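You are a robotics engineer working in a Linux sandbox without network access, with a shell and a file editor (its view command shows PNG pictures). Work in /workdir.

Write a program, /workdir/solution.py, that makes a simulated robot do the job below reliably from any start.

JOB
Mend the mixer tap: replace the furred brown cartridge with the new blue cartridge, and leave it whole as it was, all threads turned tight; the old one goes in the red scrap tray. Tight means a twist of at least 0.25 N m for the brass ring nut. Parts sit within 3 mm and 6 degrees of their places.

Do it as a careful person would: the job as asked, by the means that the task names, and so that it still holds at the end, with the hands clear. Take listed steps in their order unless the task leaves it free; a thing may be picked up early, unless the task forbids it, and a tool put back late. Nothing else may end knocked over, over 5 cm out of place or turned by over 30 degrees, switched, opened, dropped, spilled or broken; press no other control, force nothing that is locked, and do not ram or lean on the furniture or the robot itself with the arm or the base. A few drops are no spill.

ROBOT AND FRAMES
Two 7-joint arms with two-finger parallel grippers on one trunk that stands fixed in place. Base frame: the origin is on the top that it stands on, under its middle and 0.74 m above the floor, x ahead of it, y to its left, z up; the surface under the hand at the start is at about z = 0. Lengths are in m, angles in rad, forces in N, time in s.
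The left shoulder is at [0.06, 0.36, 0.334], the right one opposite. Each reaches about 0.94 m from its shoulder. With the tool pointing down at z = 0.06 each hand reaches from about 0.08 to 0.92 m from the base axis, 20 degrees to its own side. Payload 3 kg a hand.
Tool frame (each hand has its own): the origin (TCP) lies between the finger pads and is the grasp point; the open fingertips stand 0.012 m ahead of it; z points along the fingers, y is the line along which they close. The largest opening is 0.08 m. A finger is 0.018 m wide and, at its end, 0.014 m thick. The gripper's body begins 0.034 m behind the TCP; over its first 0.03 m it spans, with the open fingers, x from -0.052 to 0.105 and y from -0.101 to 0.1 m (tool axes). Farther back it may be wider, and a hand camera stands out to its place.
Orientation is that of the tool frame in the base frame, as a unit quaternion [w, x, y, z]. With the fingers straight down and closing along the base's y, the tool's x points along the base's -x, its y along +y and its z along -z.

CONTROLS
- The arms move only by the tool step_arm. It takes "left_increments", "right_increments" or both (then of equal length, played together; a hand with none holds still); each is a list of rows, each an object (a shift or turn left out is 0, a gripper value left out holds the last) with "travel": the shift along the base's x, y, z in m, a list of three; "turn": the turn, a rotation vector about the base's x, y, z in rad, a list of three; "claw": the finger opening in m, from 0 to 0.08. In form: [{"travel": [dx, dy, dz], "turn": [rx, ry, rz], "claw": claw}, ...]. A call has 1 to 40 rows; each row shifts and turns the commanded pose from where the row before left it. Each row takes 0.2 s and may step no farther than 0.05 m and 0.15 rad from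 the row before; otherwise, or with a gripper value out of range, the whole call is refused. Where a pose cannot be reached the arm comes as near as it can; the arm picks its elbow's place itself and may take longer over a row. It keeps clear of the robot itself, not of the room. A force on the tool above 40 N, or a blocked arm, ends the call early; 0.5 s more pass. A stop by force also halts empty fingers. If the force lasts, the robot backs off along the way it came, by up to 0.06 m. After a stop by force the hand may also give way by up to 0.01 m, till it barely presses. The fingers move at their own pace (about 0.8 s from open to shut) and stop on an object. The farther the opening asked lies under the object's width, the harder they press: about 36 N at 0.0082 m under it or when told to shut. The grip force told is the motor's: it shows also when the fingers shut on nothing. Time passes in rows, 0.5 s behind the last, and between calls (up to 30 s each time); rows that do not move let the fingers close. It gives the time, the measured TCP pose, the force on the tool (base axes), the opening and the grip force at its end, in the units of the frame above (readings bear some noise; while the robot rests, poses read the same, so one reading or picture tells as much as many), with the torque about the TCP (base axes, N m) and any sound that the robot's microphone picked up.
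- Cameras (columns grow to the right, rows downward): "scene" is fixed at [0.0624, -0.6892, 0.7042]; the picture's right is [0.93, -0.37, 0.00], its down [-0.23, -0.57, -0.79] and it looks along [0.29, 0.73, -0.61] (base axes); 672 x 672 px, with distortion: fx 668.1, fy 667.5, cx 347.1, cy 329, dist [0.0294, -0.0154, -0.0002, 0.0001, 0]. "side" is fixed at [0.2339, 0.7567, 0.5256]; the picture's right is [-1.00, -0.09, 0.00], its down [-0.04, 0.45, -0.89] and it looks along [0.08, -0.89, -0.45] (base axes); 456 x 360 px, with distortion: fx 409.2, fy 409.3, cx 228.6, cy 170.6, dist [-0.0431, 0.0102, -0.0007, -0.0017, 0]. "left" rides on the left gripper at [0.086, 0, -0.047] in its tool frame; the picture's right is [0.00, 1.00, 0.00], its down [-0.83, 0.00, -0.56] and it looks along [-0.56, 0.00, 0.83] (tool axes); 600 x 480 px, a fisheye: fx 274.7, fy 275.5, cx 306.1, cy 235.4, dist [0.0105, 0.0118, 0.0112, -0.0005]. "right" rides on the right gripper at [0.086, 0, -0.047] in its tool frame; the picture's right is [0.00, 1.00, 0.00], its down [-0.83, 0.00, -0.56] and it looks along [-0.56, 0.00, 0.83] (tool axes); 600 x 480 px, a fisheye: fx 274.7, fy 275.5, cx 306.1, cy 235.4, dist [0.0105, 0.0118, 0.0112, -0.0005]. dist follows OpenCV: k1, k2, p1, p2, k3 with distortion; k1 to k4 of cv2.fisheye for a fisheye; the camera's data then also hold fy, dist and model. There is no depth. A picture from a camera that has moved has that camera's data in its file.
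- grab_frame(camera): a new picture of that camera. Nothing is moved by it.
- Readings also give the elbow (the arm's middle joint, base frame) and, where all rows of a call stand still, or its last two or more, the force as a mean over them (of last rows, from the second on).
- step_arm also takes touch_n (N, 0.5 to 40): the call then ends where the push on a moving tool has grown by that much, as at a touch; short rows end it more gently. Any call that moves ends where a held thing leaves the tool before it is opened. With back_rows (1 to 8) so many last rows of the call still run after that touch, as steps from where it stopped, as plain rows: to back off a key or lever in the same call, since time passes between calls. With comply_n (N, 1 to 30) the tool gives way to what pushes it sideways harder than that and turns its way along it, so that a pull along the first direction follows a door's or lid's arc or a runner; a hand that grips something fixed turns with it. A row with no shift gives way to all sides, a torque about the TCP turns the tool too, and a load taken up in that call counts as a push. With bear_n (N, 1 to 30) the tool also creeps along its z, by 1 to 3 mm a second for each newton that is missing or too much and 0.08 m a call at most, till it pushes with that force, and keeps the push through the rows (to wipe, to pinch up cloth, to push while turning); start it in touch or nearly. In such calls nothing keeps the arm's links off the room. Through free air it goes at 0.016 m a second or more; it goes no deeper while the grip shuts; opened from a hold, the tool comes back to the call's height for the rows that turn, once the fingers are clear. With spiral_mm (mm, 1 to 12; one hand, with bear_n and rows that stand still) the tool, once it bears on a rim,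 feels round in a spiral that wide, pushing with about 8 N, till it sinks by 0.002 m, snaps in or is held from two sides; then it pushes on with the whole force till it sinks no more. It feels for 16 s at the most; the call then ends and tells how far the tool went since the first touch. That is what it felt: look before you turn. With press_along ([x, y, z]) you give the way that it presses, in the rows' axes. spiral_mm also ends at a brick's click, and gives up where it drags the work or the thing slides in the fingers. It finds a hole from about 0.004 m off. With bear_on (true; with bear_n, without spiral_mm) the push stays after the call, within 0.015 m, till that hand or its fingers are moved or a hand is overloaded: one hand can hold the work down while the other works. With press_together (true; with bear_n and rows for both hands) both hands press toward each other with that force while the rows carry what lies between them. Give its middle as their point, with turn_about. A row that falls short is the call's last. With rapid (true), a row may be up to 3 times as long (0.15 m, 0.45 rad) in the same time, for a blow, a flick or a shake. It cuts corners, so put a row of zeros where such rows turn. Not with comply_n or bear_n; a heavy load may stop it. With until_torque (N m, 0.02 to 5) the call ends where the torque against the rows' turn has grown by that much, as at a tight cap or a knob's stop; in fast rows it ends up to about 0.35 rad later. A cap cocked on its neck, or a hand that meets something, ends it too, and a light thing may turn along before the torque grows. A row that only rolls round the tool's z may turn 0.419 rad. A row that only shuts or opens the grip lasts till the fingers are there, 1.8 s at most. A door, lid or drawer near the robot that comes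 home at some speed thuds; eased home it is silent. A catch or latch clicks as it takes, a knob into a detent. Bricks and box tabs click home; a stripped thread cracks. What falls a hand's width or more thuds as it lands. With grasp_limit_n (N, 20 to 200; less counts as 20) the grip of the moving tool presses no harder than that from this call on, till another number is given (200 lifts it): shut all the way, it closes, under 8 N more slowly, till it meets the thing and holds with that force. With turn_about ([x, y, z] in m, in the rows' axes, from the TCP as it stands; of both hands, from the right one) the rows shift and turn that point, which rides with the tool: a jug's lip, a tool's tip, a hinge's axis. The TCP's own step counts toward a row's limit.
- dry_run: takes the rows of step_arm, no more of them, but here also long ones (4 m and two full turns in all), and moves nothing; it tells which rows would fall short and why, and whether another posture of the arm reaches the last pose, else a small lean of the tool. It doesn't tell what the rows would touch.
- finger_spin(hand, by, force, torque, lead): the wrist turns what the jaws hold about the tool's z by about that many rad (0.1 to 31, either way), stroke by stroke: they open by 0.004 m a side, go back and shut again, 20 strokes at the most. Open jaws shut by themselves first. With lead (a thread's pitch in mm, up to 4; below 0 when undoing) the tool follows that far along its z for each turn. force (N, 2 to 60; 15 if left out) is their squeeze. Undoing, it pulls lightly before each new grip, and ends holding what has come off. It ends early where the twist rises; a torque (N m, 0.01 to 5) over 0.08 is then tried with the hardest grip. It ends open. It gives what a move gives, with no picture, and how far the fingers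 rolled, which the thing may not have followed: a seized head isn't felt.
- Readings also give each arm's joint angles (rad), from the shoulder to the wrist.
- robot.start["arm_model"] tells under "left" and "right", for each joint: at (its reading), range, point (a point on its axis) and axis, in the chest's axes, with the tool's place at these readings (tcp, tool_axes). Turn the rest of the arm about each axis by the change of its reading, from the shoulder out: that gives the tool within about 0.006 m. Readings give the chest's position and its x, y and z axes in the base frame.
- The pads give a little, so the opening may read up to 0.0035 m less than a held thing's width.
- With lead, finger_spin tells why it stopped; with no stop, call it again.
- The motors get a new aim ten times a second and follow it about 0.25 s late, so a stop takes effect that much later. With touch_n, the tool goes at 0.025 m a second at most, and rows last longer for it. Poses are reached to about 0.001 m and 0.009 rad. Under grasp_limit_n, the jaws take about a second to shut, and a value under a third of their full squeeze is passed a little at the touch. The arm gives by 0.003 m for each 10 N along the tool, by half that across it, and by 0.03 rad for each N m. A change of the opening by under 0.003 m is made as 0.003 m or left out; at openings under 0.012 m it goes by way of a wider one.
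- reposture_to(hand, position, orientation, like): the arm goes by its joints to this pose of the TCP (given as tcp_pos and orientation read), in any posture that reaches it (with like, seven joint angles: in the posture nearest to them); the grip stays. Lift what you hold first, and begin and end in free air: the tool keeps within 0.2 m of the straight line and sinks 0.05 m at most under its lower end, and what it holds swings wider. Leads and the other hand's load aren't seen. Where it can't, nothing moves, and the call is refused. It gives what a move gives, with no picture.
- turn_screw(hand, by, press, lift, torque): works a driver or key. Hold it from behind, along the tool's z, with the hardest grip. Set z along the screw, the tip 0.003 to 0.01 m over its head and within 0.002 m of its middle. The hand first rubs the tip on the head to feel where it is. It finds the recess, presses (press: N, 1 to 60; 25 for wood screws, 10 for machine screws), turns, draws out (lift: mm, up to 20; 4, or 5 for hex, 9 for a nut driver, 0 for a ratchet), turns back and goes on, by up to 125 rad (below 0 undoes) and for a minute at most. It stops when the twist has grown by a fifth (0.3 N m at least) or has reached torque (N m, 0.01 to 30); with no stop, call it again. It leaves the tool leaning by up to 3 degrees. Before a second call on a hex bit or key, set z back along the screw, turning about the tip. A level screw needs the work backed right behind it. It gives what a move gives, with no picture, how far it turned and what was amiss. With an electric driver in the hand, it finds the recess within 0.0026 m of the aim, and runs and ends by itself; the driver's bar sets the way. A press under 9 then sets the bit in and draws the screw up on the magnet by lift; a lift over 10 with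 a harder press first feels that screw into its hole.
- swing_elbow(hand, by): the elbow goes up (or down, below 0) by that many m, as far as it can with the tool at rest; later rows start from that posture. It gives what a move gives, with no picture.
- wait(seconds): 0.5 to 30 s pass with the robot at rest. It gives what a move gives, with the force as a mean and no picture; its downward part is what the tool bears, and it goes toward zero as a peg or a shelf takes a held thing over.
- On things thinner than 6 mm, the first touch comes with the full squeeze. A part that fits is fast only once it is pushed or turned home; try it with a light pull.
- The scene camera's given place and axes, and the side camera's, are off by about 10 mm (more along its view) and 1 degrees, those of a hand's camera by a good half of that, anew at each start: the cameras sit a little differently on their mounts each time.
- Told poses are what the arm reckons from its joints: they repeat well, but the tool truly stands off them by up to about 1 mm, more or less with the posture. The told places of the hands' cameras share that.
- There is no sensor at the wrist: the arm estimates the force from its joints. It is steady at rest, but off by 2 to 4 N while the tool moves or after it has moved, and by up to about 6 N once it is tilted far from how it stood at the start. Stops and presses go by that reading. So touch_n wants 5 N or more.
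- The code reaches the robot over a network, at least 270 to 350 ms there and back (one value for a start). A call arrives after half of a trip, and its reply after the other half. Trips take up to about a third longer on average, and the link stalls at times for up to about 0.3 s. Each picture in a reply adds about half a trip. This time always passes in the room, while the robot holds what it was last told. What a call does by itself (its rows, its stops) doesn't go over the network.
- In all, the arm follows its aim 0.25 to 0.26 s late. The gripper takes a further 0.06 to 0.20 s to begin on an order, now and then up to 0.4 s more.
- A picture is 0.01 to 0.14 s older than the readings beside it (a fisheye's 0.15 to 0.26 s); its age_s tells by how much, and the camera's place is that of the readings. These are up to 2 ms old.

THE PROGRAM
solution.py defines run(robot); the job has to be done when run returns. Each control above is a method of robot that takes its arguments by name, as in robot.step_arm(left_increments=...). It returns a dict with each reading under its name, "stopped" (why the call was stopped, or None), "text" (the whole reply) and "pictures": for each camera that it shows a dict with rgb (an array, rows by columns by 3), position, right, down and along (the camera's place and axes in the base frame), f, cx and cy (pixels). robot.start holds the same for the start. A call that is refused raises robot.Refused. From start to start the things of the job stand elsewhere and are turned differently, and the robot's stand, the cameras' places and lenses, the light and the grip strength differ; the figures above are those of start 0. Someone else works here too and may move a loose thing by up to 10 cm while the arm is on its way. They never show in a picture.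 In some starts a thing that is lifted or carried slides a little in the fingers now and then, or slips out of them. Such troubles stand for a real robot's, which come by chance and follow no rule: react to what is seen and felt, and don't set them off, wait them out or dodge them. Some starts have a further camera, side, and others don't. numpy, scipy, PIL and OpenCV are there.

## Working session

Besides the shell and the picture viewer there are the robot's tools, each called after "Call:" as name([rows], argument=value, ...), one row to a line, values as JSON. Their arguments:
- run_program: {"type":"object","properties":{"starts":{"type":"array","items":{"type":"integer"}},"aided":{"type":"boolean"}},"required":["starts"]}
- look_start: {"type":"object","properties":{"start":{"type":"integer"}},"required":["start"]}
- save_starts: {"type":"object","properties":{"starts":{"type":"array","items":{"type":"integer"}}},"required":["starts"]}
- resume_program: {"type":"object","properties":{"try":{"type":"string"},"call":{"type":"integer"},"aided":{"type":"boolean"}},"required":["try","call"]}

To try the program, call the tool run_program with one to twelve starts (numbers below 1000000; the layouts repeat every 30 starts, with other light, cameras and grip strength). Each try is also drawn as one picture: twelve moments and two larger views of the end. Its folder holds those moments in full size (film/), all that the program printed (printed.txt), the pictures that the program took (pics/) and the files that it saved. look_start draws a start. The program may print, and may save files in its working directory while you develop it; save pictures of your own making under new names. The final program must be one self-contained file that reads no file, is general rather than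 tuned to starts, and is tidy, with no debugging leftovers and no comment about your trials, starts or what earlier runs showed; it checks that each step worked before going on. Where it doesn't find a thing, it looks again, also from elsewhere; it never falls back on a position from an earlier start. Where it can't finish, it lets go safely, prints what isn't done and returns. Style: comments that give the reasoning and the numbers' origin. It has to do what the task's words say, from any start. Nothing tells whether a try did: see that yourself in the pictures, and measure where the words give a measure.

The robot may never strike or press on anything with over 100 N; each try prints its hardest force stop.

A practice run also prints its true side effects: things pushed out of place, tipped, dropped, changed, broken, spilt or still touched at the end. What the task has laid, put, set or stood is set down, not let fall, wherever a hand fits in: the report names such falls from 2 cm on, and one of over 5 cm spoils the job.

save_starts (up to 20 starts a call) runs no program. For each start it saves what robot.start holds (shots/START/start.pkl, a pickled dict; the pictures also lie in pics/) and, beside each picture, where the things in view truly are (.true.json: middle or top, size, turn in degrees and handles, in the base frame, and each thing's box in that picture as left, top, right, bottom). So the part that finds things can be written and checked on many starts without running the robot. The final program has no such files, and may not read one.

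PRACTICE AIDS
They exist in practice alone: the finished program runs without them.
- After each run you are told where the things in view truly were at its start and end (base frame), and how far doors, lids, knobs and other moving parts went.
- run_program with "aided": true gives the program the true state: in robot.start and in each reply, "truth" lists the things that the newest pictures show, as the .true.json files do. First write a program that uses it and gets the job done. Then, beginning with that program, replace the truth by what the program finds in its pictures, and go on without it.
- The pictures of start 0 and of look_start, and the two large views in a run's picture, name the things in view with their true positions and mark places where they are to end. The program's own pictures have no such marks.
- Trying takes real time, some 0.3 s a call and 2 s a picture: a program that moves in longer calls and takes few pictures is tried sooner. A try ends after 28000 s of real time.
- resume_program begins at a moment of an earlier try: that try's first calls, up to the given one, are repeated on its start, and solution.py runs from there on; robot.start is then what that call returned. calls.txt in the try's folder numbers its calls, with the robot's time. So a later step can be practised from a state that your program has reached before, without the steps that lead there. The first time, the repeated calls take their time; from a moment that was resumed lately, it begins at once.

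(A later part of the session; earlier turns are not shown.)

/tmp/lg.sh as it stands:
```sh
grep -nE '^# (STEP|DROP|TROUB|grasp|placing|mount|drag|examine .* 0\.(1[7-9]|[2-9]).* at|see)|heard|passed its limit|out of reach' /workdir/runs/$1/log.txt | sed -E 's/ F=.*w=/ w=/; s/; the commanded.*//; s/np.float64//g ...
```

```bash
cd /workdir/dev; sh /tmp/lg.sh 047_start168 220 | tail -80
```

```text
505:[1008.0] r p=[ 0.379  -0.4192  0.0923] yaw=-180.0 lean=[0.3 0.1] w=0.0496 g=37 j7=0.73 right hand out of reach, approached as far as the arm can: row 1 (row 1: the arm would meet the robot's body; short by 0.004 m an
506:[1009.3] r p=[ 0.379  -0.4193  0.0923] yaw=-180.0 lean=[0.3 0.1] w=0.0496 g=37 j7=0.73 right hand out of reach, approached as far as the arm can: row 1 (row 1: the arm would meet the robot's body; short by 0.004 m an
507:[1010.3] r p=[ 0.379  -0.4193  0.0923] yaw=-180.0 lean=[0.3 0.1] w=0.0496 g=37 j7=0.73 right hand out of reach, approached as far as the arm can: row 1 (row 1: the arm would meet the robot's body; short by 0.022 m an
508:# TROUBLE a pose was out of reach
509:[1011.3] r p=[ 0.379  -0.4193  0.0923] yaw=-180.0 lean=[0.3 0.1] w=0.0496 g=37 j7=0.73 right hand out of reach, approached as far as the arm can: row 1 (row 1: the arm would meet the robot's body; short by 0.004 m an
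510:[1012.7] r p=[ 0.379  -0.4193  0.0923] yaw=-180.0 lean=[0.3 0.1] w=0.0496 g=37 j7=0.73 right hand out of reach, approached as far as the arm can: row 1 (row 1: the arm would meet the robot's body; short by 0.004 m an
511:[1014.0] r p=[ 0.379  -0.4193  0.0923] yaw=-180.0 lean=[0.3 0.1] w=0.0496 g=37 j7=0.73 right hand out of reach, approached as far as the arm can: row 1 (row 1: the arm would meet the robot's body; short by 0.004 m an
512:[1015.4] r p=[ 0.379  -0.4193  0.0923] yaw=-180.0 lean=[0.3 0.1] w=0.0496 g=37 j7=0.73 right hand out of reach, approached as far as the arm can: row 1 (row 1: the arm would meet the robot's body; short by 0.004 m an
513:[1016.7] r p=[ 0.379  -0.4193  0.0923] yaw=-180.0 lean=[0.3 0.1] w=0.0496 g=37 j7=0.73 right hand out of reach, approached as far as the arm can: row 1 (row 1: the arm would meet the robot's body; short by 0.004 m an
514:[1018.0] r p=[ 0.379  -0.4193  0.0923] yaw=-180.0 lean=[0.3 0.1] w=0.0496 g=37 j7=0.73 right hand out of reach, approached as far as the arm can: row 1 (row 1: the arm would meet the robot's body; short by 0.004 m an
515:[1019.1] r p=[ 0.379  -0.4193  0.0923] yaw=-180.0 lean=[0.3 0.1] w=0.0496 g=37 j7=0.73 right hand out of reach, approached as far as the arm can: row 1 (row 1: the arm would meet the robot's body; short by 0.022 m an
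516:# TROUBLE a pose was out of reach
517:[1020.1] r p=[ 0.379  -0.4193  0.0923] yaw=-180.0 lean=[0.3 0.1] w=0.0496 g=36 j7=0.73 right hand out of reach, approached as far as the arm can: row 1 (row 1: the arm would meet the robot's body; short by 0.004 m an
518:[1021.4] r p=[ 0.379  -0.4193  0.0923] yaw=-180.0 lean=[0.3 0.1] w=0.0496 g=37 j7=0.73 right hand out of reach, approached as far as the arm can: row 1 (row 1: the arm would meet the robot's body; short by 0.004 m an
519:[1022.8] r p=[ 0.379  -0.4192  0.0923] yaw=-180.0 lean=[0.3 0.1] w=0.0496 g=37 j7=0.73 right hand out of reach, approached as far as the arm can: row 1 (row 1: the arm would meet the robot's body; short by 0.004 m an
520:[1024.1] r p=[ 0.379  -0.4192  0.0923] yaw=-180.0 lean=[0.3 0.1] w=0.0496 g=36 j7=0.73 right hand out of reach, approached as far as the arm can: row 1 (row 1: the arm would meet the robot's body; short by 0.004 m an
521:[1025.5] r p=[ 0.379  -0.4193  0.0923] yaw=-180.0 lean=[0.3 0.1] w=0.0496 g=37 j7=0.73 right hand out of reach, approached as far as the arm can: row 1 (row 1: the arm would meet the robot's body; short by 0.004 m an
522:[1026.8] r p=[ 0.379  -0.4193  0.0923] yaw=-180.0 lean=[0.3 0.1] w=0.0496 g=38 j7=0.73 right hand out of reach, approached as far as the arm can: row 1 (row 1: the arm would meet the robot's body; short by 0.004 m an
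523:[1027.8] r p=[ 0.379  -0.4192  0.0923] yaw=-180.0 lean=[0.3 0.1] w=0.0496 g=36 j7=0.73 right hand out of reach, approached as far as the arm can: row 1 (row 1: the arm would meet the robot's body; short by 0.022 m an
524:# TROUBLE a pose was out of reach
525:[1028.8] r p=[ 0.379  -0.4193  0.0923] yaw=-180.0 lean=[0.3 0.1] w=0.0496 g=37 j7=0.73 right hand out of reach, approached as far as the arm can: row 1 (row 1: the arm would meet the robot's body; short by 0.004 m an
526:[1030.2] r p=[ 0.379  -0.4193  0.0923] yaw=-180.0 lean=[0.3 0.1] w=0.0496 g=37 j7=0.73 right hand out of reach, approached as far as the arm can: row 1 (row 1: the arm would meet the robot's body; short by 0.004 m an
527:[1031.5] r p=[ 0.379  -0.4193  0.0923] yaw=-180.0 lean=[0.3 0.1] w=0.0496 g=37 j7=0.73 right hand out of reach, approached as far as the arm can: row 1 (row 1: the arm would meet the robot's body; short by 0.004 m an
528:[1032.8] r p=[ 0.379  -0.4193  0.0923] yaw=-180.0 lean=[0.3 0.1] w=0.0496 g=36 j7=0.73 right hand out of reach, approached as far as the arm can: row 1 (row 1: the arm would meet the robot's body; short by 0.004 m an
529:[1034.2] r p=[ 0.379  -0.4193  0.0923] yaw=-180.0 lean=[0.3 0.1] w=0.0496 g=37 j7=0.73 right hand out of reach, approached as far as the arm can: row 1 (row 1: the arm would meet the robot's body; short by 0.004 m an
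530:[1035.5] r p=[ 0.379  -0.4193  0.0923] yaw=-180.0 lean=[0.3 0.1] w=0.0496 g=37 j7=0.73 right hand out of reach, approached as far as the arm can: row 1 (row 1: the arm would meet the robot's body; short by 0.004 m an
531:[1036.5] r p=[ 0.379  -0.4193  0.0923] yaw=-180.0 lean=[0.3 0.1] w=0.0496 g=37 j7=0.73 right hand out of reach, approached as far as the arm can: row 1 (row 1: the arm would meet the robot's body; short by 0.022 m an
532:# TROUBLE a pose was out of reach
533:[1037.6] r p=[ 0.379  -0.4193  0.0923] yaw=-180.0 lean=[0.3 0.1] w=0.0496 g=36 j7=0.73 right hand out of reach, approached as far as the arm can: row 1 (row 1: the arm would meet the robot's body; short by 0.004 m an
534:[1038.9] r p=[ 0.379  -0.4193  0.0923] yaw=-180.0 lean=[0.3 0.1] w=0.0496 g=37 j7=0.73 right hand out of reach, approached as far as the arm can: row 1 (row 1: the arm would meet the robot's body; short by 0.004 m an
535:[1040.2] r p=[ 0.379  -0.4193  0.0923] yaw=-180.0 lean=[0.3 0.1] w=0.0496 g=37 j7=0.73 right hand out of reach, approached as far as the arm can: row 1 (row 1: the arm would meet the robot's body; short by 0.004 m an
536:[1041.6] r p=[ 0.379  -0.4193  0.0923] yaw=-180.0 lean=[0.3 0.1] w=0.0496 g=37 j7=0.73 right hand out of reach, approached as far as the arm can: row 1 (row 1: the arm would meet the robot's body; short by 0.004 m an
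537:[1042.9] r p=[ 0.379  -0.4193  0.0923] yaw=-180.0 lean=[0.3 0.1] w=0.0496 g=37 j7=0.73 right hand out of reach, approached as far as the arm can: row 1 (row 1: the arm would meet the robot's body; short by 0.004 m an
538:[1044.2] r p=[ 0.379  -0.4193  0.0923] yaw=-180.0 lean=[0.3 0.1] w=0.0496 g=37 j7=0.73 right hand out of reach, approached as far as the arm can: row 1 (row 1: the arm would meet the robot's body; short by 0.004 m an
539:[1045.3] r p=[ 0.379  -0.4193  0.0923] yaw=-180.0 lean=[0.3 0.1] w=0.0496 g=38 j7=0.73 right hand out of reach, approached as far as the arm can: row 1 (row 1: the arm would meet the robot's body; short by 0.022 m an
540:# TROUBLE a pose was out of reach
541:[1046.3] r p=[ 0.379  -0.4193  0.0923] yaw=-180.0 lean=[0.3 0.1] w=0.0496 g=38 j7=0.73 right hand out of reach, approached as far as the arm can: row 1 (row 1: the arm would meet the robot's body; short by 0.004 m an
542:[1047.6] r p=[ 0.379  -0.4193  0.0923] yaw=-180.0 lean=[0.3 0.1] w=0.0496 g=37 j7=0.73 right hand out of reach, approached as far as the arm can: row 1 (row 1: the arm would meet the robot's body; short by 0.004 m an
543:[1049.0] r p=[ 0.379  -0.4193  0.0923] yaw=-180.0 lean=[0.3 0.1] w=0.0496 g=37 j7=0.73 right hand out of reach, approached as far as the arm can: row 1 (row 1: the arm would meet the robot's body; short by 0.004 m an
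544:[1050.3] r p=[ 0.379  -0.4193  0.0923] yaw=-180.0 lean=[0.3 0.1] w=0.0496 g=37 j7=0.73 right hand out of reach, approached as far as the arm can: row 1 (row 1: the arm would meet the robot's body; short by 0.004 m an
545:[1051.6] r p=[ 0.379  -0.4193  0.0923] yaw=-180.0 lean=[0.3 0.1] w=0.0496 g=37 j7=0.73 right hand out of reach, approached as far as the arm can: row 1 (row 1: the arm would meet the robot's body; short by 0.004 m an
546:[1053.0] r p=[ 0.379  -0.4193  0.0923] yaw=-180.0 lean=[0.3 0.1] w=0.0496 g=37 j7=0.73 right hand out of reach, approached as far as the arm can: row 1 (row 1: the arm would meet the robot's body; short by 0.004 m an
547:[1054.0] r p=[ 0.379  -0.4193  0.0923] yaw=-180.0 lean=[0.3 0.1] w=0.0496 g=37 j7=0.73 right hand out of reach, approached as far as the arm can: row 1 (row 1: the arm would meet the robot's body; short by 0.022 m an
548:# TROUBLE a pose was out of reach
549:[1055.0] r p=[ 0.379  -0.4193  0.0923] yaw=-180.0 lean=[0.3 0.1] w=0.0496 g=37 j7=0.73 right hand out of reach, approached as far as the arm can: row 1 (row 1: the arm would meet the robot's body; short by 0.004 m an
550:[1056.4] r p=[ 0.379  -0.4193  0.0923] yaw=-180.0 lean=[0.3 0.1] w=0.0496 g=37 j7=0.73 right hand out of reach, approached as far as the arm can: row 1 (row 1: the arm would meet the robot's body; short by 0.004 m an
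551:[1057.7] r p=[ 0.379  -0.4193  0.0923] yaw=-180.0 lean=[0.3 0.1] w=0.0496 g=37 j7=0.73 right hand out of reach, approached as far as the arm can: row 1 (row 1: the arm would meet the robot's body; short by 0.004 m an
552:[1059.0] r p=[ 0.379  -0.4192  0.0923] yaw=-180.0 lean=[0.3 0.1] w=0.0496 g=37 j7=0.73 right hand out of reach, approached as far as the arm can: row 1 (row 1: the arm would meet the robot's body; short by 0.004 m an
553:[1060.4] r p=[ 0.379  -0.4193  0.0923] yaw=-180.0 lean=[0.3 0.1] w=0.0496 g=36 j7=0.73 right hand out of reach, approached as far as the arm can: row 1 (row 1: the arm would meet the robot's body; short by 0.004 m an
554:[1061.7] r p=[ 0.379  -0.4193  0.0923] yaw=-180.0 lean=[0.3 0.1] w=0.0496 g=37 j7=0.73 right hand out of reach, approached as far as the arm can: row 1 (row 1: the arm would meet the robot's body; short by 0.004 m an
555:[1062.7] r p=[ 0.379  -0.4193  0.0923] yaw=-180.0 lean=[0.3 0.1] w=0.0496 g=37 j7=0.73 right hand out of reach, approached as far as the arm can: row 1 (row 1: the arm would meet the robot's body; short by 0.022 m an
556:# TROUBLE a pose was out of reach
558:# TROUBLE there is no way to set the ring nut down
559:[1078.2] r p=[ 0.379  -0.4193  0.0923] yaw=-180.0 lean=[0.3 0.1] w=0.0496 g=37 j7=0.73 right hand out of reach, approached as far as the arm can: row 1 (row 1: the arm would meet the robot's body; short by 0.004 m an
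560:[1079.5] r p=[ 0.379  -0.4193  0.0923] yaw=-180.0 lean=[0.3 0.1] w=0.0496 g=37 j7=0.73 right hand out of reach, approached as far as the arm can: row 1 (row 1: the arm would meet the robot's body; short by 0.004 m an
561:[1080.9] r p=[ 0.379  -0.4193  0.0923] yaw=-180.0 lean=[0.3 0.1] w=0.0496 g=37 j7=0.73 right hand out of reach, approached as far as the arm can: row 1 (row 1: the arm would meet the robot's body; short by 0.004 m an
562:[1082.2] r p=[ 0.379  -0.4193  0.0923] yaw=-180.0 lean=[0.3 0.1] w=0.0496 g=38 j7=0.73 right hand out of reach, approached as far as the arm can: row 1 (row 1: the arm would meet the robot's body; short by 0.004 m an
563:[1083.5] r p=[ 0.379  -0.4193  0.0923] yaw=-180.0 lean=[0.3 0.1] w=0.0496 g=37 j7=0.73 right hand out of reach, approached as far as the arm can: row 1 (row 1: the arm would meet the robot's body; short by 0.004 m an
564:[1084.9] r p=[ 0.379  -0.4193  0.0923] yaw=-180.0 lean=[0.3 0.1] w=0.0496 g=37 j7=0.73 right hand out of reach, approached as far as the arm can: row 1 (row 1: the arm would meet the robot's body; short by 0.004 m an
566:# TROUBLE there is no way to set the ring nut down
567:[1100.3] r p=[ 0.379  -0.4193  0.0923] yaw=-180.0 lean=[0.3 0.1] w=0.0496 g=37 j7=0.73 right hand out of reach, approached as far as the arm can: row 1 (row 1: the arm would meet the robot's body; short by 0.004 m an
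568:[1101.6] r p=[ 0.379  -0.4193  0.0923] yaw=-180.0 lean=[0.3 0.1] w=0.0496 g=38 j7=0.73 right hand out of reach, approached as far as the arm can: row 1 (row 1: the arm would meet the robot's body; short by 0.004 m an
569:[1103.0] r p=[ 0.379  -0.4193  0.0923] yaw=-180.0 lean=[0.3 0.1] w=0.0496 g=37 j7=0.73 right hand out of reach, approached as far as the arm can: row 1 (row 1: the arm would meet the robot's body; short by 0.004 m an
570:[1104.3] r p=[ 0.379  -0.4193  0.0923] yaw=-180.0 lean=[0.3 0.1] w=0.0496 g=37 j7=0.73 right hand out of reach, approached as far as the arm can: row 1 (row 1: the arm would meet the robot's body; short by 0.004 m an
571:[1105.6] r p=[ 0.379  -0.4193  0.0923] yaw=-180.0 lean=[0.3 0.1] w=0.0496 g=37 j7=0.73 right hand out of reach, approached as far as the arm can: row 1 (row 1: the arm would meet the robot's body; short by 0.004 m an
572:[1107.0] r p=[ 0.379  -0.4193  0.0923] yaw=-180.0 lean=[0.3 0.1] w=0.0496 g=37 j7=0.73 right hand out of reach, approached as far as the arm can: row 1 (row 1: the arm would meet the robot's body; short by 0.004 m an
574:# TROUBLE there is no way to set the ring nut down
575:[1122.7] r p=[ 0.379  -0.4193  0.0923] yaw=-180.0 lean=[0.3 0.1] w=0.0496 g=37 j7=0.73 right hand out of reach, approached as far as the arm can: row 1 (row 1: the arm would meet the robot's body; short by 0.004 m an
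576:[1124.1] r p=[ 0.379  -0.4193  0.0923] yaw=-180.0 lean=[0.3 0.1] w=0.0496 g=37 j7=0.73 right hand out of reach, approached as far as the arm can: row 1 (row 1: the arm would meet the robot's body; short by 0.004 m an
577:[1125.4] r p=[ 0.379  -0.4192  0.0923] yaw=-180.0 lean=[0.3 0.1] w=0.0496 g=37 j7=0.73 right hand out of reach, approached as far as the arm can: row 1 (row 1: the arm would meet the robot's body; short by 0.004 m an
578:[1126.7] r p=[ 0.379  -0.4193  0.0923] yaw=-180.0 lean=[0.3 0.1] w=0.0496 g=37 j7=0.73 right hand out of reach, approached as far as the arm can: row 1 (row 1: the arm would meet the robot's body; short by 0.004 m an
579:[1128.1] r p=[ 0.379  -0.4193  0.0923] yaw=-180.0 lean=[0.3 0.1] w=0.0496 g=37 j7=0.73 right hand out of reach, approached as far as the arm can: row 1 (row 1: the arm would meet the robot's body; short by 0.004 m an
580:[1129.4] r p=[ 0.379  -0.4193  0.0923] yaw=-180.0 lean=[0.3 0.1] w=0.0496 g=37 j7=0.73 right hand out of reach, approached as far as the arm can: row 1 (row 1: the arm would meet the robot's body; short by 0.004 m an
582:# TROUBLE there is no way to set the ring nut down
583:[1145.0] r p=[ 0.379  -0.4193  0.0923] yaw=-180.0 lean=[0.3 0.1] w=0.0496 g=36 j7=0.73 right hand out of reach, approached as far as the arm can: row 1 (row 1: the arm would meet the robot's body; short by 0.004 m an
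584:[1146.3] r p=[ 0.379  -0.4193  0.0923] yaw=-180.0 lean=[0.3 0.1] w=0.0496 g=37 j7=0.73 right hand out of reach, approached as far as the arm can: row 1 (row 1: the arm would meet the robot's body; short by 0.004 m an
585:[1147.7] r p=[ 0.379  -0.4193  0.0923] yaw=-180.0 lean=[0.3 0.1] w=0.0496 g=37 j7=0.73 right hand out of reach, approached as far as the arm can: row 1 (row 1: the arm would meet the robot's body; short by 0.004 m an
586:[1149.0] r p=[ 0.379  -0.4192  0.0923] yaw=-180.0 lean=[0.3 0.1] w=0.0496 g=37 j7=0.73 right hand out of reach, approached as far as the arm can: row 1 (row 1: the arm would meet the robot's body; short by 0.004 m an
587:[1150.4] r p=[ 0.379  -0.4193  0.0923] yaw=-180.0 lean=[0.3 0.1] w=0.0496 g=37 j7=0.73 right hand out of reach, approached as far as the arm can: row 1 (row 1: the arm would meet the robot's body; short by 0.004 m an
588:[1151.7] r p=[ 0.379  -0.4193  0.0923] yaw=-180.0 lean=[0.3 0.1] w=0.0496 g=37 j7=0.73 right hand out of reach, approached as far as the arm can: row 1 (row 1: the arm would meet the robot's body; short by 0.004 m an
```

```bash
cd /workdir/dev; wc -l src/*; cat src/p6*.py
```

```text
    13 src/p0_head.py
    68 src/p1_geometry.py
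   154 src/p2_shapes.py
   208 src/p3_view.py
   192 src/p4_survey.py
   132 src/p5_find.py
   197 src/p6_arm.py
   360 src/p7_scout.py
   650 src/p8_job.py
  1974 total
# --------------------------------------------------------------------------------------------
# One arm
# --------------------------------------------------------------------------------------------

class Trouble(Exception):
    """A step didn't work; it may be tried again after a new look."""


class Lost(Exception):
    """Trying again has not helped, so the job can't be finished."""


FINGERS_DOWN = frame(turn=(np.pi, 0, 0))  # tool z down, tool x along the base's x
WRIST_PLACE = -0.21 * UP                  # in the tool frame, by the arm's model


def tool_at(place, yaw, tilt=0.0):
    """A tool pose with its camera toward yaw; a tilt above 0 raises the camera's side."""
    return upright(*place, yaw) @ FINGERS_DOWN @ frame(turn=(0, tilt, 0))


def lean_and_yaw(pose):
    """Splits a tool's orientation into a yaw with the fingers down and the lean after it."""
    axis = np.cross(-UP, pose[:3, 2])
    size = np.linalg.norm(axis)
    lean = axis / (size + 1e-12) * np.arctan2(size, -pose[2, 2])
    return lean, heading(Rotation.from_rotvec(-lean).apply(pose[:3, 0]))


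class Arm:
    # The wrist's roll, counted from where the camera faces the shoulder. The last joint's range
    # is 164 degrees either way from 45; 30 are kept for what the elbow's own moves take of it.
    ROLL_MIDDLE, ROLL_SPAN = 45 * DEG, 134 * DEG

    def __init__(self, robot, side):
        self.robot, self.side = robot, side
        self.outward = 1 if side == 'left' else -1
        self.shoulder = np.array([0.06, 0.36 * self.outward, 0.334])
        self.mount = np.zeros(6)
        self.holding = None  # the width of what the fingers hold
        self.sounds = ''
        self.fell_short = False
        self.note(robot.start)
        self.aim = self.pose  # the commanded pose, from which all rows count

    def note(self, reply):
        self.reply = reply
        w, *xyz = reply[self.side + '_orientation']
        self.pose = frame(reply[self.side + '_tcp_pos'], Rotation.from_quat([*xyz, w]).as_rotvec())
        self.place = self.pose[:3, 3]
        self.opening = reply[self.side + '_width']
        self.force = np.array(reply[self.side + '_force'])
        self.twist = reply[self.side + '_torque'][2]
        self.sounds += ' '.join(line for line in reply['text'].splitlines() if 'heard' in line)

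    def look(self):
        picture = self.robot.grab_frame(camera=self.side)['pictures'][self.side]
        return View(picture, self.place, self.opening, self.mount)

    def middle_yaw(self, place):
        """The tool's yaw at this place with the last joint in the middle of its range."""
        return heading(self.shoulder - place) - self.outward * self.ROLL_MIDDLE

    def roll(self, pose):
        return wrap(lean_and_yaw(pose)[1] - self.middle_yaw(pose[:3, 3]))

    def reaches(self, pose, spare=0.045):
        """The wrist has to keep off both arms' feet and within this one's length.

        spare: the room to be left at its own foot, so that any move can follow.
        """
        wrist = carry(pose, WRIST_PLACE)
        return (0.24 + spare < apart(wrist, self.shoulder) < 0.775 and apart(pose[:3, 3], self.shoulder) > 0.145 + spare
                and apart(wrist, self.shoulder * (1, -1, 1)) > 0.22 and abs(self.roll(pose)) < self.ROLL_SPAN)

    def forearm(self, pose):
        """Two points 55 mm deep in the forearm's end. That stands 88 mm off the wrist toward the elbow and bulges to one side."""
        wrist, back = carry(pose, WRIST_PLACE), -pose[:3, 2]
        side = np.cross(self.shoulder + 0.3 * UP - wrist, back)
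        side /= np.linalg.norm(side)
        return wrist + 0.088 * np.cross(back, side) + np.outer((0, 0.08), side)

    def can_go(self, *goals):
        """Whether the robot itself finds this way in reach and clear of its other arm."""
        reply = self.robot.dry_run(**{self.side + '_increments': self.rows(goals, 0.1, 0.35)})
        return 'fall short' not in reply['text']

    def play(self, rows, **options):
        """Runs rows of step_arm. Returns whether a touch, a force or a twist ended them early."""
        for first in range(0, len(rows), 40):
            batch = rows[first:first + 40]
            try:
                self.note(self.robot.step_arm(**{self.side + '_increments': batch}, **options))
            except self.robot.Refused as refusal:
                raise Trouble(f'the robot refused a move ({refusal})') from None
            self.fell_short = 'out of reach' in self.reply['text']
            if self.reply['stopped'] or self.fell_short or 'bear_n' in options:
                self.aim = self.pose  # the robot has taken a new aim about here
            else:
                for row in batch:
                    place = self.aim[:3, 3] + row.get('travel', 0)
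                    self.aim = frame(turn=row.get('turn', (0, 0, 0))) @ self.aim
                    self.aim[:3, 3] = place
            if self.holding is not None and self.opening < self.holding / 2:
                self.holding = None
                raise Trouble('the part slipped out of the fingers')
            if self.reply['stopped']:
                return True
            if self.fell_short:
                break
        return False

    def way(self, start, goal, pace, turn_pace):
        """Poses on the straight way after the start, up to the goal. The wrist never rolls across its stops."""
        place, (lean, yaw) = start[:3, 3], lean_and_yaw(start)
        shift, leaning = goal[:3, 3] - place, lean_and_yaw(goal)[0] - lean
        rolling = self.roll(goal) - self.roll(start) + wrap(self.middle_yaw(goal[:3, 3]) - self.middle_yaw(place))
        count = int(max(np.linalg.norm(shift) / pace, (np.linalg.norm(leaning) + abs(rolling)) / turn_pace)) + 1
        return [frame(place + share * shift, lean + share * leaning) @ tool_at((0, 0, 0), yaw + share * rolling)
                for share in np.arange(1, count + 1) / count]

    def rows(self, goals, pace, turn_pace=0.14):
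        """The rows of step_arm that lead from the aim through the goals."""
        poses = [self.aim]
        for goal in goals:
            poses += self.way(poses[-1], goal, pace, turn_pace)
        return [{'travel': (b - a)[:3, 3].tolist(), 'turn': Rotation.from_matrix(b[:3, :3] @ a[:3, :3].T).as_rotvec().tolist()}
                for a, b in zip(poses, poses[1:])]

    def move(self, *goals, opening=None):
        """Through free air, by way of all the goals: 0.2 m/s empty and 0.125 m/s with a part."""
        rows = self.rows(goals, 0.04 if self.holding is None else 0.025)
        if opening is not None:
            rows[0]['claw'] = opening
        if self.play(rows):
            raise Trouble('the hand met something on its way')
        if self.fell_short and np.linalg.norm(self.place - goals[-1][:3, 3]) > 0.02:
            raise Trouble('a pose was out of reach')
        # Readings scatter by 0.4 mm round the true aim, so they correct the reckoned one by a share.
        off = inverse(self.aim) @ self.pose
        share = 0.35 if np.linalg.norm(off[:3, 3]) < 1.5 * MM else 1.0
        self.aim = self.aim @ frame(share * off[:3, 3], share * Rotation.from_matrix(off[:3, :3]).as_rotvec())

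    def settle(self, goal):
        """Moves there, and again while more than the arm's usual scatter is left."""
        for _ in range(4):
            self.move(goal)
            off = inverse(goal) @ self.pose
            if np.linalg.norm(off[:3, 3]) < 0.7 * MM and Rotation.from_matrix(off[:3, :3]).magnitude() < 0.01:
                return
        if self.fell_short:
            raise Trouble('a pose was out of reach')

    def feel(self, shift, push=8.0, pace=4 * MM):
        """Moves slowly by the shift, or till something resists. Returns whether something did.

        The force is told 2 to 4 N off in motion, so a stop counts only if it comes twice at one spot.
        """
        goal, way = self.aim[:3, 3] + shift, np.array(shift) / np.linalg.norm(shift)
        for attempt in range(8):
            before, aim = self.place, self.aim
            rest = (goal - aim[:3, 3]) @ way
            count = int(abs(rest) / pace) + 1
            if not self.play([{'travel': (way * rest / count).tolist()}] * count, touch_n=push):
                return False
            self.aim = shifted(aim, way * ((self.place - aim[:3, 3]) @ way))  # it stays on the rows' line
            if attempt and (self.place - before) @ way < 1 * MM:
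                break
        return True

    def press(self, force, rows=({},) * 7, lift=0.0, **options):
        """Pushes straight down with that force through the rows, then takes the push off and lifts."""
        self.play(list(rows), bear_n=force, press_along=[0, 0, -1], **options)
        self.play([{'travel': [0, 0, 0.3 * MM * force + lift]}])  # the arm gives by 3 mm for each 10 N
        self.aim = self.pose

    def spin(self, angle, **options):
        """Rolls the wrist by that angle, anticlockwise as seen from above."""
        count = int(abs(angle) / 0.35) + 1
        return self.play([{'turn': (-self.aim[:3, 2] * angle / count).tolist()}] * count, **options)

    def grip(self, width=None):
        """Shuts the fingers on something, of that width if given. The pads give by up to 3.5 mm; a tray's rim adds 3."""
        before = self.opening
        least, most = (1.5 * MM, before - 4 * MM) if width is None else (width - 4 * MM, width + 2 * MM)
        self.play([{'claw': 0.0}, {}, {}])
        found = self.opening
        if not least < found < most:
            self.open(before)
            raise Trouble(f'the fingers shut to {found / MM:.0f} mm, which is not the width of the part')
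        self.holding = found

    def open(self, opening):
        self.holding = None
        self.play([{'claw': min(opening, 0.08)}, {}])
```

```bash
cd /workdir/dev; sh /tmp/lg.sh 047_start168 420 | awk -F: '$1<260' | grep -n "" | sed -n 1,75p | cut -c1-420
```

```text
1:3:# STEP prepare new cartridge
2:30:# mount right [  0.3068   2.5712  -8.9572  -5.0548   2.7015 -11.3076]
3:46:# examine new cartridge 3 0.38 at [0.247 0.225 0.039] tilt 0 ERR [ 0.7  0.4 -0.2] dyaw -2.2 truetilt 0
4:48:# STEP lay_aside lever
5:56:[99.9] r p=[0.235  0.0283 0.205 ] yaw=-62.8 lean=[ 0.1 -0.3] w=0.0313 g=37 j7=-0.98 heard: pop
6:58:# placing [ 0.45 -0.21  0.  ] lean 0
7:61:[107.0] r p=[ 0.3779 -0.1307  0.2149] yaw=-140.7 lean=[ 0.1 -0.1] w=0.0433 g=0 j7=-0.17 heard: thud
8:62:# DROP lever
9:64:# TROUBLE the part slipped out of the fingers
10:83:# examine lever 4 0.37 at [ 0.444 -0.127  0.008] tilt 10 ERR [ 0.1 -0.7 -0.3] dyaw -0.7 truetilt 11
11:85:# grasp right ((0.054), False) skew 0
12:89:# see lever 0.4 at [ 0.444 -0.127  0.008] tilt 10 ERR [ 0.4 -0.8 -0.3] dyaw -0.4 truetilt 11
13:95:# placing [ 0.45 -0.21  0.  ] lean 1
14:107:# see lever 0.42 at [ 0.41  -0.209  0.008] tilt 11 ERR [ 0.3  0.  -0.5] dyaw -0.3 truetilt 11
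15:108:# STEP lay_aside dome
16:115:[231.1] r p=[0.2354 0.0283 0.1976] yaw=-122.8 lean=[-0.2  0. ] w=0.0561 g=37 j7=0.18 heard: pop
17:117:# placing [ 0.42 -0.32  0.  ] lean 0
18:120:[238.6] r p=[ 0.316  -0.1246  0.2325] yaw=-147.7 lean=[-0.2 -0.1] w=0.0680 g=0 j7=0.38 heard: thud
19:121:# DROP dome
20:123:# TROUBLE the part slipped out of the fingers
21:212:# examine dome 4 0.35 at [0.328 0.087 0.022] tilt 179 ERR [ 0.3 -0.  -1.3]  truetilt 180
22:214:# grasp right ((0.078), False) skew 150
23:218:# see dome 0.4 at [0.328 0.088 0.022] tilt 179 ERR [ 0.2  0.9 -1.3]  truetilt 180
24:226:# placing [ 0.42 -0.32  0.  ] lean 105
25:241:# see dome 0.15 at [ 0.44  -0.329  0.033] tilt 105 ERR [ 6.  -0.5  5.3]  truetilt 90
26:259:# examine dome 4 0.33 at [ 0.435 -0.328  0.028] tilt 88 ERR [ 0.7 -0.4 -0.3]  truetilt 90
```

```bash
cd /workdir/dev; sed -n 1,330p src/p8*.py
```

```text
# --------------------------------------------------------------------------------------------
# The job
# --------------------------------------------------------------------------------------------

PITCH = 1.5 * MM    # of the nut's thread, which is 3.3 turns long
STROKE = 216 * DEG  # of the wrist, about the middle of its range
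TILTS = np.arange(-45, 61, 5) * DEG  # beyond these the camera or the palm would meet the table
SNUG = 0.012        # the least by which the open fingers are wider than what they go round

# A rough grasp is one in which the part may twist as the fingers shut.
Grasp = collections.namedtuple('Grasp', 'tool opening rough')


def usual_tilt(part):
    """The red tray stands so near the shoulder that only a tilted hand gets into it."""
    return 22 * DEG if part is OLD else 0.0


def skew(part, held):
    """By how much the axis of a part held like this differs from that in its usual grip."""
    return float(np.arccos(np.clip(held[:3, 2] @ tool_at((0, 0, 0), 0, usual_tilt(part))[2, :3], -1, 1)))


def opening_for(width):
    return min(width + 0.022, 0.08)


def grip_depths(tool, points, least=0):
    """The tool pose, ever shallower, at the depths where palm and fingertips keep off the part and the top."""
    for back in np.arange(least, 9) * MM:
        shallow = tool @ frame(-back * UP)
        if (not meets(points, [(PALM, shallow)], 3 * MM)
                and carry(shallow, finger_points(0))[:, 2].min() > points[:, 2].min() + 2 * MM):
            yield shallow


def grasps(part, pose):
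    """Grasps whose fingers close square across the part's axis."""
    standing, on_side = pose[2, 2] > 0.7, abs(pose[2, 2]) < 0.7
    both_ways = np.array([0, np.pi])
    if on_side:
        yaws = heading(pose[:3, 2]) + both_ways
    elif part is LEVER:  # upside down, it has to be turned about the length of its arm
        yaws = heading(pose[:3, 0]) + both_ways + (0 if standing else np.pi / 2)
    else:
        yaws = heading(pose[:3, 0]) + np.arange(0, 360, 10) * DEG
    place, points = carry(pose, (part.grip if standing else part.low_grip) * UP), carry(pose, part.points)
    for yaw, tilt in itertools.product(yaws, TILTS):
        # A fallen lever is taken by its very foot, and with the tips alone so that the foot can come down first.
        for tool in grip_depths(tool_at(place, yaw, tilt), points, 7 if part is LEVER and not standing else 0):
            x, y, z = carry(inverse(tool), points).T
            if part is not LEVER or not ((abs(y) > part.width / 2 + 4 * MM) & (abs(x) < 0.0125) & (z < 0.0135)).any():
                yield from (Grasp(tool, opening, False) for opening in (opening_for(part.width), part.width + SNUG))
                break


def rough_grasps(part, pose):
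    """Grasps that straddle some of the part from any side: enough to get it out of a tight corner."""
    jaws = spread(((1, 0, 0), -12, 12, 6), ((0, 1, 0), -76, 76, 2), (UP, -18, 12, 6))  # where the fingers sweep
    pads = (abs(jaws[:, 0]) < 7 * MM) & (abs(jaws[:, 2]) < 7 * MM)
    points = carry(pose, part.points)
    for place, yaw, tilt in itertools.product(carry(pose, part.holds), np.arange(0, 360, 15) * DEG, TILTS[1::2]):
        for tool in itertools.islice(grip_depths(tool_at(place + 2 * MM * UP, yaw, tilt), points), 1):
            inside = part.shape.contains(carry(inverse(pose) @ tool, jaws), 1 * MM)
            between, pinched = jaws[inside, 1], jaws[inside & pads, 1]
            if len(pinched) > 5 and np.ptp(between) < min(np.ptp(pinched) + 9 * MM, 0.073):
                yield Grasp(tool @ frame((0, (between.min() + between.max()) / 2, 0)), min(np.ptp(between) + SNUG, 0.08), True)


def touches(part, pose):
    """Tool poses with the shut fingertips on top of the part. A tilted hand bears with their edge, on the near side."""
    points = carry(pose, part.points)
    top = points[points[:, 2] > points[:, 2].max() - 1.5 * MM]
    for tilt, yaw in itertools.product(sorted(TILTS[::3], key=abs), np.arange(0, 360, 10) * DEG):
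        nearest = top[(top @ toward(yaw) * tilt).argmin()]
        place = top.mean(0) + 0.7 * (nearest - top.mean(0)) * (abs(tilt) > 20 * DEG)
        yield tool_at(place, yaw, tilt) @ frame((0.009 * np.sign(tilt), 0, -0.012))


def stances(part, held):
    """Tool poses that put a part held like this on a level top at the origin, each with how awkward that is.

    Best is a lean from which it rights itself (squat parts tip at about 45 degrees, a cartridge
    at 30), next one from which it rolls on its side (past 110 degrees it drops on its head).
    The lower its middle, the less it falls.
    """
    level = np.arctan2(-held[0, 2], -held[2, 2])  # the tilt at which the part is upright
    for tilt in TILTS + (level + 2.5 * DEG) % (5 * DEG) - 2.5 * DEG:
        tool = tool_at((0, 0, 0), 0, tilt)
        pose = tool @ held
        lowest = min(carry(where, points)[:, 2].min() - gap for where, points, gap in (
            (pose, part.points, 0), (tool, finger_points(0), 2 * MM), (tool, HAND, 4 * MM)))
        lean = np.arccos(np.clip(pose[2, 2], -1, 1))
        rights_itself = lean < (35 if part.width > 0.6 * part.points[:, 2].max() else 20) * DEG
        awkward = 3 * lean if rights_itself else 6 + 3 * abs(lean - np.pi / 2) + 4 * (lean > 109 * DEG)
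        yield (shifted(tool, -pose[:3, 3] * (1, 1, 0) - lowest * UP),
               awkward + 100 * (carry(pose, part.middle)[2] - lowest))


class Job(Scout):
    setbacks = 0   # in the present step
    rough = False  # whether the part is held in a rough grasp

    # ---- taking and leaving ----

    def lower_round(self, part, tool, pose, rough=False):
        """Brings the open fingers from the standoff round the part at that pose and shuts them."""
        self.arm.settle(tool @ frame(-0.035 * UP))
        self.misses.append(tool)
        if self.arm.feel(0.035 * tool[:3, 2], push=10):
            raise Trouble(f'the fingers met something at the {part.name}')
        self.arm.grip(None if rough else part.width)
        self.misses.pop()
        self.load, self.held, self.rough = part, inverse(tool) @ pose, rough

    def release(self, opening=None):
        self.lying[self.load], self.held = self.arm.pose @ self.held, None
        self.arm.open(opening or opening_for(self.arm.holding))

    def cheapest(self, options):
        """Of options (cost, tool pose, detail), the pose and detail of the cheapest that is possible, or None."""
        options = sorted(options, key=lambda option: option[0])
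        best = self.first_possible(tool for _, tool, _ in options)
        log('cheapest', best is not None and (next(round(c, 2) for c, t, w in options if t is best), 'tilt', round(np.arcsin(best[2, 0]) / DEG)))
        return next(((tool, detail) for _, tool, detail in options if tool is best), None)

    def grasp_cost(self, part, grasp):
        """Least for the usual grip, or the best for standing the part up, that leaves the hand room."""
        tool, pose = grasp.tool, self.lying[part]
        held, standing = inverse(tool) @ pose, pose[2, 2] > 0.7
        cost = 5 * self.crowding(tool, grasp.opening, but=part)
        # What was in the way before is passed best with the fingers closing another way.
        cost += sum(4 * (miss[:3, 1] @ tool[:3, 1]) ** 4 + 2 * np.allclose(miss, tool, atol=0.15)
                    for miss in self.misses if apart(miss[:3, 3], tool[:3, 3]) < 0.015)
        if grasp.rough:  # a last resort; the narrower and the nearer the part's weight, the less it twists
            return cost + 17 + 100 * grasp.opening + 2 * abs(tool[2, 0]) + 30 * apart(tool[:3, 3], pose[:3, 3])
        cost += 2 * (grasp.opening < opening_for(part.width))
        cost += 3 * skew(part, held) if standing else min(awkward for _, awkward in stances(part, held))
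        if part in (NEW, LEVER) and standing:  # the camera should see the lug or arm
            return cost + 0.5 * abs(lean_and_yaw(inverse(held))[1]) + 7 * (not self.arm.reaches(self.seat(part) @ inverse(held)))
        return cost + 0.2 * abs(wrap(lean_and_yaw(tool)[1] - np.pi))

    def best_grasp(self, part):
        """The best grasp of a loose part, or None if this arm can't get at it."""
        pose = self.lying[part]
        best = self.cheapest((self.grasp_cost(part, grasp), grasp.tool, grasp)
                             for grasp in itertools.chain(grasps(part, pose), rough_grasps(part, pose))
                             if self.arm.reaches(grasp.tool) and self.fits_in(grasp.tool, grasp.opening))

    def come_up_to(self, part, tool, opening):
        """Goes to the standoff of a tool pose at a loose part. Returns that pose, corrected by a look from there."""
        before = self.lying[part]
        self.travel(tool @ frame(-STANDOFF * UP), opening)
        # On the speckled slab one view may not be enough; by the third setback, searches have confirmed the place.
        if not self.see_part(part, self.arm.look()) and self.setbacks < 3:
            raise Trouble(f'the {part.name} is no longer where it was')
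        pose, middle = self.lying[part], carry(before, part.middle)
        yaw = heading((pose[:3, :3] @ before[:3, :3].T)[:, 0])
        return shifted(turned(tool, yaw * UP, middle), carry(pose, part.middle) - middle)

    def pick_up(self, part, grasp):
        log('grasp', self.arm.side, grasp[1:], 'skew', round(skew(part, inverse(grasp.tool) @ self.lying[part]) / DEG))
        tool = self.come_up_to(part, grasp.tool, grasp.opening)
        self.lower_round(part, tool, self.lying[part], grasp.rough)
        if self.on_tap(self.lying.pop(part)):
            self.draw_up(part)
        else:
            self.arm.move(*self.way_out(part))

    def openness(self, spot):
        """How easy it is to get at a thing there: off the spout, the wall and all rims, and in good reach."""
        x, y, _ = carry(inverse(self.tap), spot)
        return float(min(np.hypot(x - np.clip(x, 0, 0.176), y), 0.15) + min(self.table.room(spot)[0], 0.12)
                     + 2 * np.clip(self.table.free(spot)[0], 0, 0.04)
                     - 2 * max(abs(apart(spot, self.right.shoulder) - 0.5) - 0.18, 0))

    def slides(self, part):
        """Shifts that take a low part to a more open place, the best first; those off the slab's edge come last."""
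        pose = self.lying[part]
        points, middle = carry(pose, part.points), carry(pose, part.middle)
        on_slab = points[:, 2].min() > SLAB_TOP / 2
        if self.on_tap(pose) or np.ptp(points[:, 2]) > 0.06 or not on_slab and self.table.free(middle)[0] < -0.012:
            return []  # it would topple, or it is in a tray
        rolls = part is not LEVER and abs(pose[2, 2]) < 0.7  # then only a pull along its axis keeps it under the tips
        margin = min(self.table.free(points).min(), 0.008) - 0.005  # the map's cells are 5 mm wide
        things, options = self.fixtures() + self.loose_parts(but=part), []
        for way in heading(pose[:3, 2]) + np.array([0, np.pi]) if rolls else np.arange(0, 360, 15) * DEG:
            for far in np.arange(1, 21) * 0.01:
                shift = far * toward(way)
                if meets(points + shift, things, -2 * MM) or not on_slab and self.table.free(points + shift).min() < margin:
                    break
                gain = self.openness(middle + shift) - self.openness(middle) - 0.1 * far
                falls = on_slab and not SLAB.contains(carry(inverse(self.tap), (middle + shift) * (1, 1, 0) + 0.016 * UP), -0.012)
                if gain > 0.015 and (not falls or 0.015 < self.table.free(middle + shift)[0] < 0.04):
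                    options.append((falls - gain, shift))
        return [shift for _, shift in sorted(options, key=lambda option: option[0])]

    def drag_out(self, part):
        """Draws a part that can't be gripped into the open, under the shut fingertips. Returns whether there is a way."""
        def is_free(tool):
            return self.arm.reaches(tool, spare=0) and self.fits_in(tool, 0) and self.crowding(tool, 0, but=part) < TOUCHING

        starts = sorted(filter(is_free, touches(part, self.lying[part])), key=lambda tool: self.crowding(tool, 0, but=part))
        for shift in self.slides(part):
            tool = self.first_possible(tool for tool in starts
                                       if all(is_free(shifted(tool, share * shift)) for share in (1, 0.5, 0.75, 0.25)))
            if tool is not None:
                log('drag', self.arm.side, shift, 'tilt', round(np.arcsin(tool[2, 0]) / DEG))
                self.arm.move(shifted(self.come_up_to(part, tool, 0.0), 8 * MM * UP))
                self.arm.feel(-0.035 * UP, push=6)
                self.arm.play([{'travel': [0, 0, -2.5 * MM]}])  # about 8 N more, so that the pads don't slide on it
                before = self.arm.place
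                self.arm.feel(shift, push=20)
                self.lying[part] = shifted(self.lying[part], (self.arm.place - before) * (1, 1, 0))
                self.arm.move(shifted(self.arm.aim, 8 * MM * UP), self.arm.aim @ frame(-STANDOFF * UP))
                return True
        return False

    def holds_well(self, part):
        return self.arm is self.right and self.load is part and not self.rough and skew(part, self.held) < 35 * DEG

    def in_the_way(self, part, grasp):
        """A standing part that this grasp of a fallen one would touch, or None."""
        points = carry(grasp.tool, np.vstack([HAND, finger_points(grasp.opening)]))
        return next((other for other, pose in self.lying.items() if self.lying[part][2, 2] < 0.7 < pose[2, 2]
                     and meets(points, [(other.shape, pose)], 4 * MM)), None)

    def get_at(self, part, stuck):
        """A grasp for either arm, the right one first; or None once the part has been dragged to a better place."""
        for arm in (self.right, self.left):
            if self.arm is not arm:
                self.change_hands()
                self.search(part, carry(self.lying[part], part.middle))
            grasp = self.best_grasp(part)
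            cramped = stuck or grasp is None or self.crowding(grasp.tool, grasp.opening, but=part) >= TOUCHING
            if cramped and self.drag_out(part):
                return None
            if grasp is not None:
                return grasp
        raise Trouble(f'the {part.name} is out of reach')

    def fetch(self, part, to_fit):
        """Stands a fallen part up, a quarter turn at a time. One that is to be fitted ends in its usual grip."""
        parked = False
        for turns in range(10):
            if self.arm is self.left:
                self.change_hands()
            middle = carry(self.lying[part], part.middle)
            if self.setbacks or turns or not self.see_part(part, self.look_over(middle)):
                self.search(part, middle)
            pose = self.lying[part]
            standing = pose[2, 2] > 0.7
            if parked and standing and not to_fit:
                return
            if part is NUT and self.on_tap(pose) and pose[2, 3] < NUT.seat + 0.008:
                del self.lying[NUT]
                return self.unscrew(at_least=0)
            failed = sum(apart(miss[:3, 3], pose[:3, 3]) < 0.06 for miss in self.misses)
            grasp = self.get_at(part, stuck=failed > 1 and not turns)
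            if grasp is None:
                continue
            neighbour = self.in_the_way(part, grasp)
            if neighbour is not None:
                self.lay_aside(neighbour)
                continue
            self.pick_up(part, grasp)
            if standing and self.holds_well(part):
                return
            self.park(part)
            parked = True
        raise Trouble(f'the {part.name} does not stand up')

    def take(self, part, to_fit=True):
        """Takes the part into the fingers, be it from its seat or from wherever it lies."""
        if self.held is not None and not self.holds_well(part):
            self.park(self.load)
        if part in self.lying:
            self.fetch(part, to_fit)
        elif self.held is None and part is NUT:
            self.unscrew()
        elif self.held is None:
            self.pull_off(part)

    def parking(self):
        """Spots on the bare top in easy reach, 4 cm apart; first the one that leaves the hand the most room."""
        spots = Table.PLANE[::2, ::2].reshape(-1, 3)

        def distance(point):
            return np.hypot(*(spots - point)[:, :2].T)

        gaps = [1.6 * self.table.free(spots)]
        gaps += [distance(carry(self.tap, np.array([x, 0, 0]))) - 0.05 for x in (0, 0.09, 0.17)]
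        gaps += [distance(carry(pose, np.array([x, 0, 0]))) for other, pose in self.lying.items()
                 for x in ((0, 0.07) if other is LEVER else (0,))]
        if self.tray is not None:
            gaps.append(1.6 * (distance(self.tray) - 0.08))
        score = (3 * np.minimum(np.min(gaps, 0), 0.11) + 1.3 * np.minimum(self.table.room(spots), 0.2)
                 - 0.1 * distance(self.tap[:3, 3]))
        handy = ((abs(distance(self.right.shoulder) - 0.5) < 0.18) & (distance(self.left.shoulder) > 0.42)
                 & (distance(self.arm.shoulder) < 0.75) & (spots[:, 0] > 0.26))
        chosen = []
        while handy.any() and len(chosen) < 8:
            chosen.append(spots[handy][score[handy].argmax()])
            handy &= (distance(chosen[-1]) > 0.04) & (np.min(gaps, 0) > 0.06)
        return chosen

    def placing(self, part, spots):
        """The spot, and the tool's pose there, to stand the held part on, or else to lay it on its side."""
        options, opening = [], opening_for(self.arm.holding)
        for stance, awkward in sorted(stances(part, self.held), key=lambda option: option[1])[:8]:
            for (rank, spot), yaw in itertools.product(enumerate(spots), np.arange(0, 360, 15) * DEG):
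                tool = upright(*spot, yaw) @ stance
                if not (self.arm.reaches(tool) and self.fits_in(tool, opening)):
                    continue
                pose = tool @ self.held
                cost = awkward + 5 * self.crowding(tool, opening) + 0.4 * rank + 0.2 * abs(yaw - np.pi)
                if part is LEVER:  # all of its arm has to be over bare wood
                    cost += 100 * max(0.025 - self.table.free(carry(pose, part.points)).min(), 0)
                if pose[2, 2] < 0.7:  # the next grip leans toward its head, and needs room and reach for that
                    after = tool_at(spot + 0.02 * UP, heading(pose[:3, 2]), -20 * DEG)
                    cost += 3 * self.crowding(after, opening_for(part.width)) + 3 * (not self.arm.reaches(after))
                options.append((cost, tool, spot))
        best = self.cheapest(options)
        if best is None:
            raise Trouble(f'there is no way to set the {part.name} down')
        return best

    def set_down(self, part, spots):
        """Lowers the held part by feel till it bears on one of the spots, lets go and backs off."""
```

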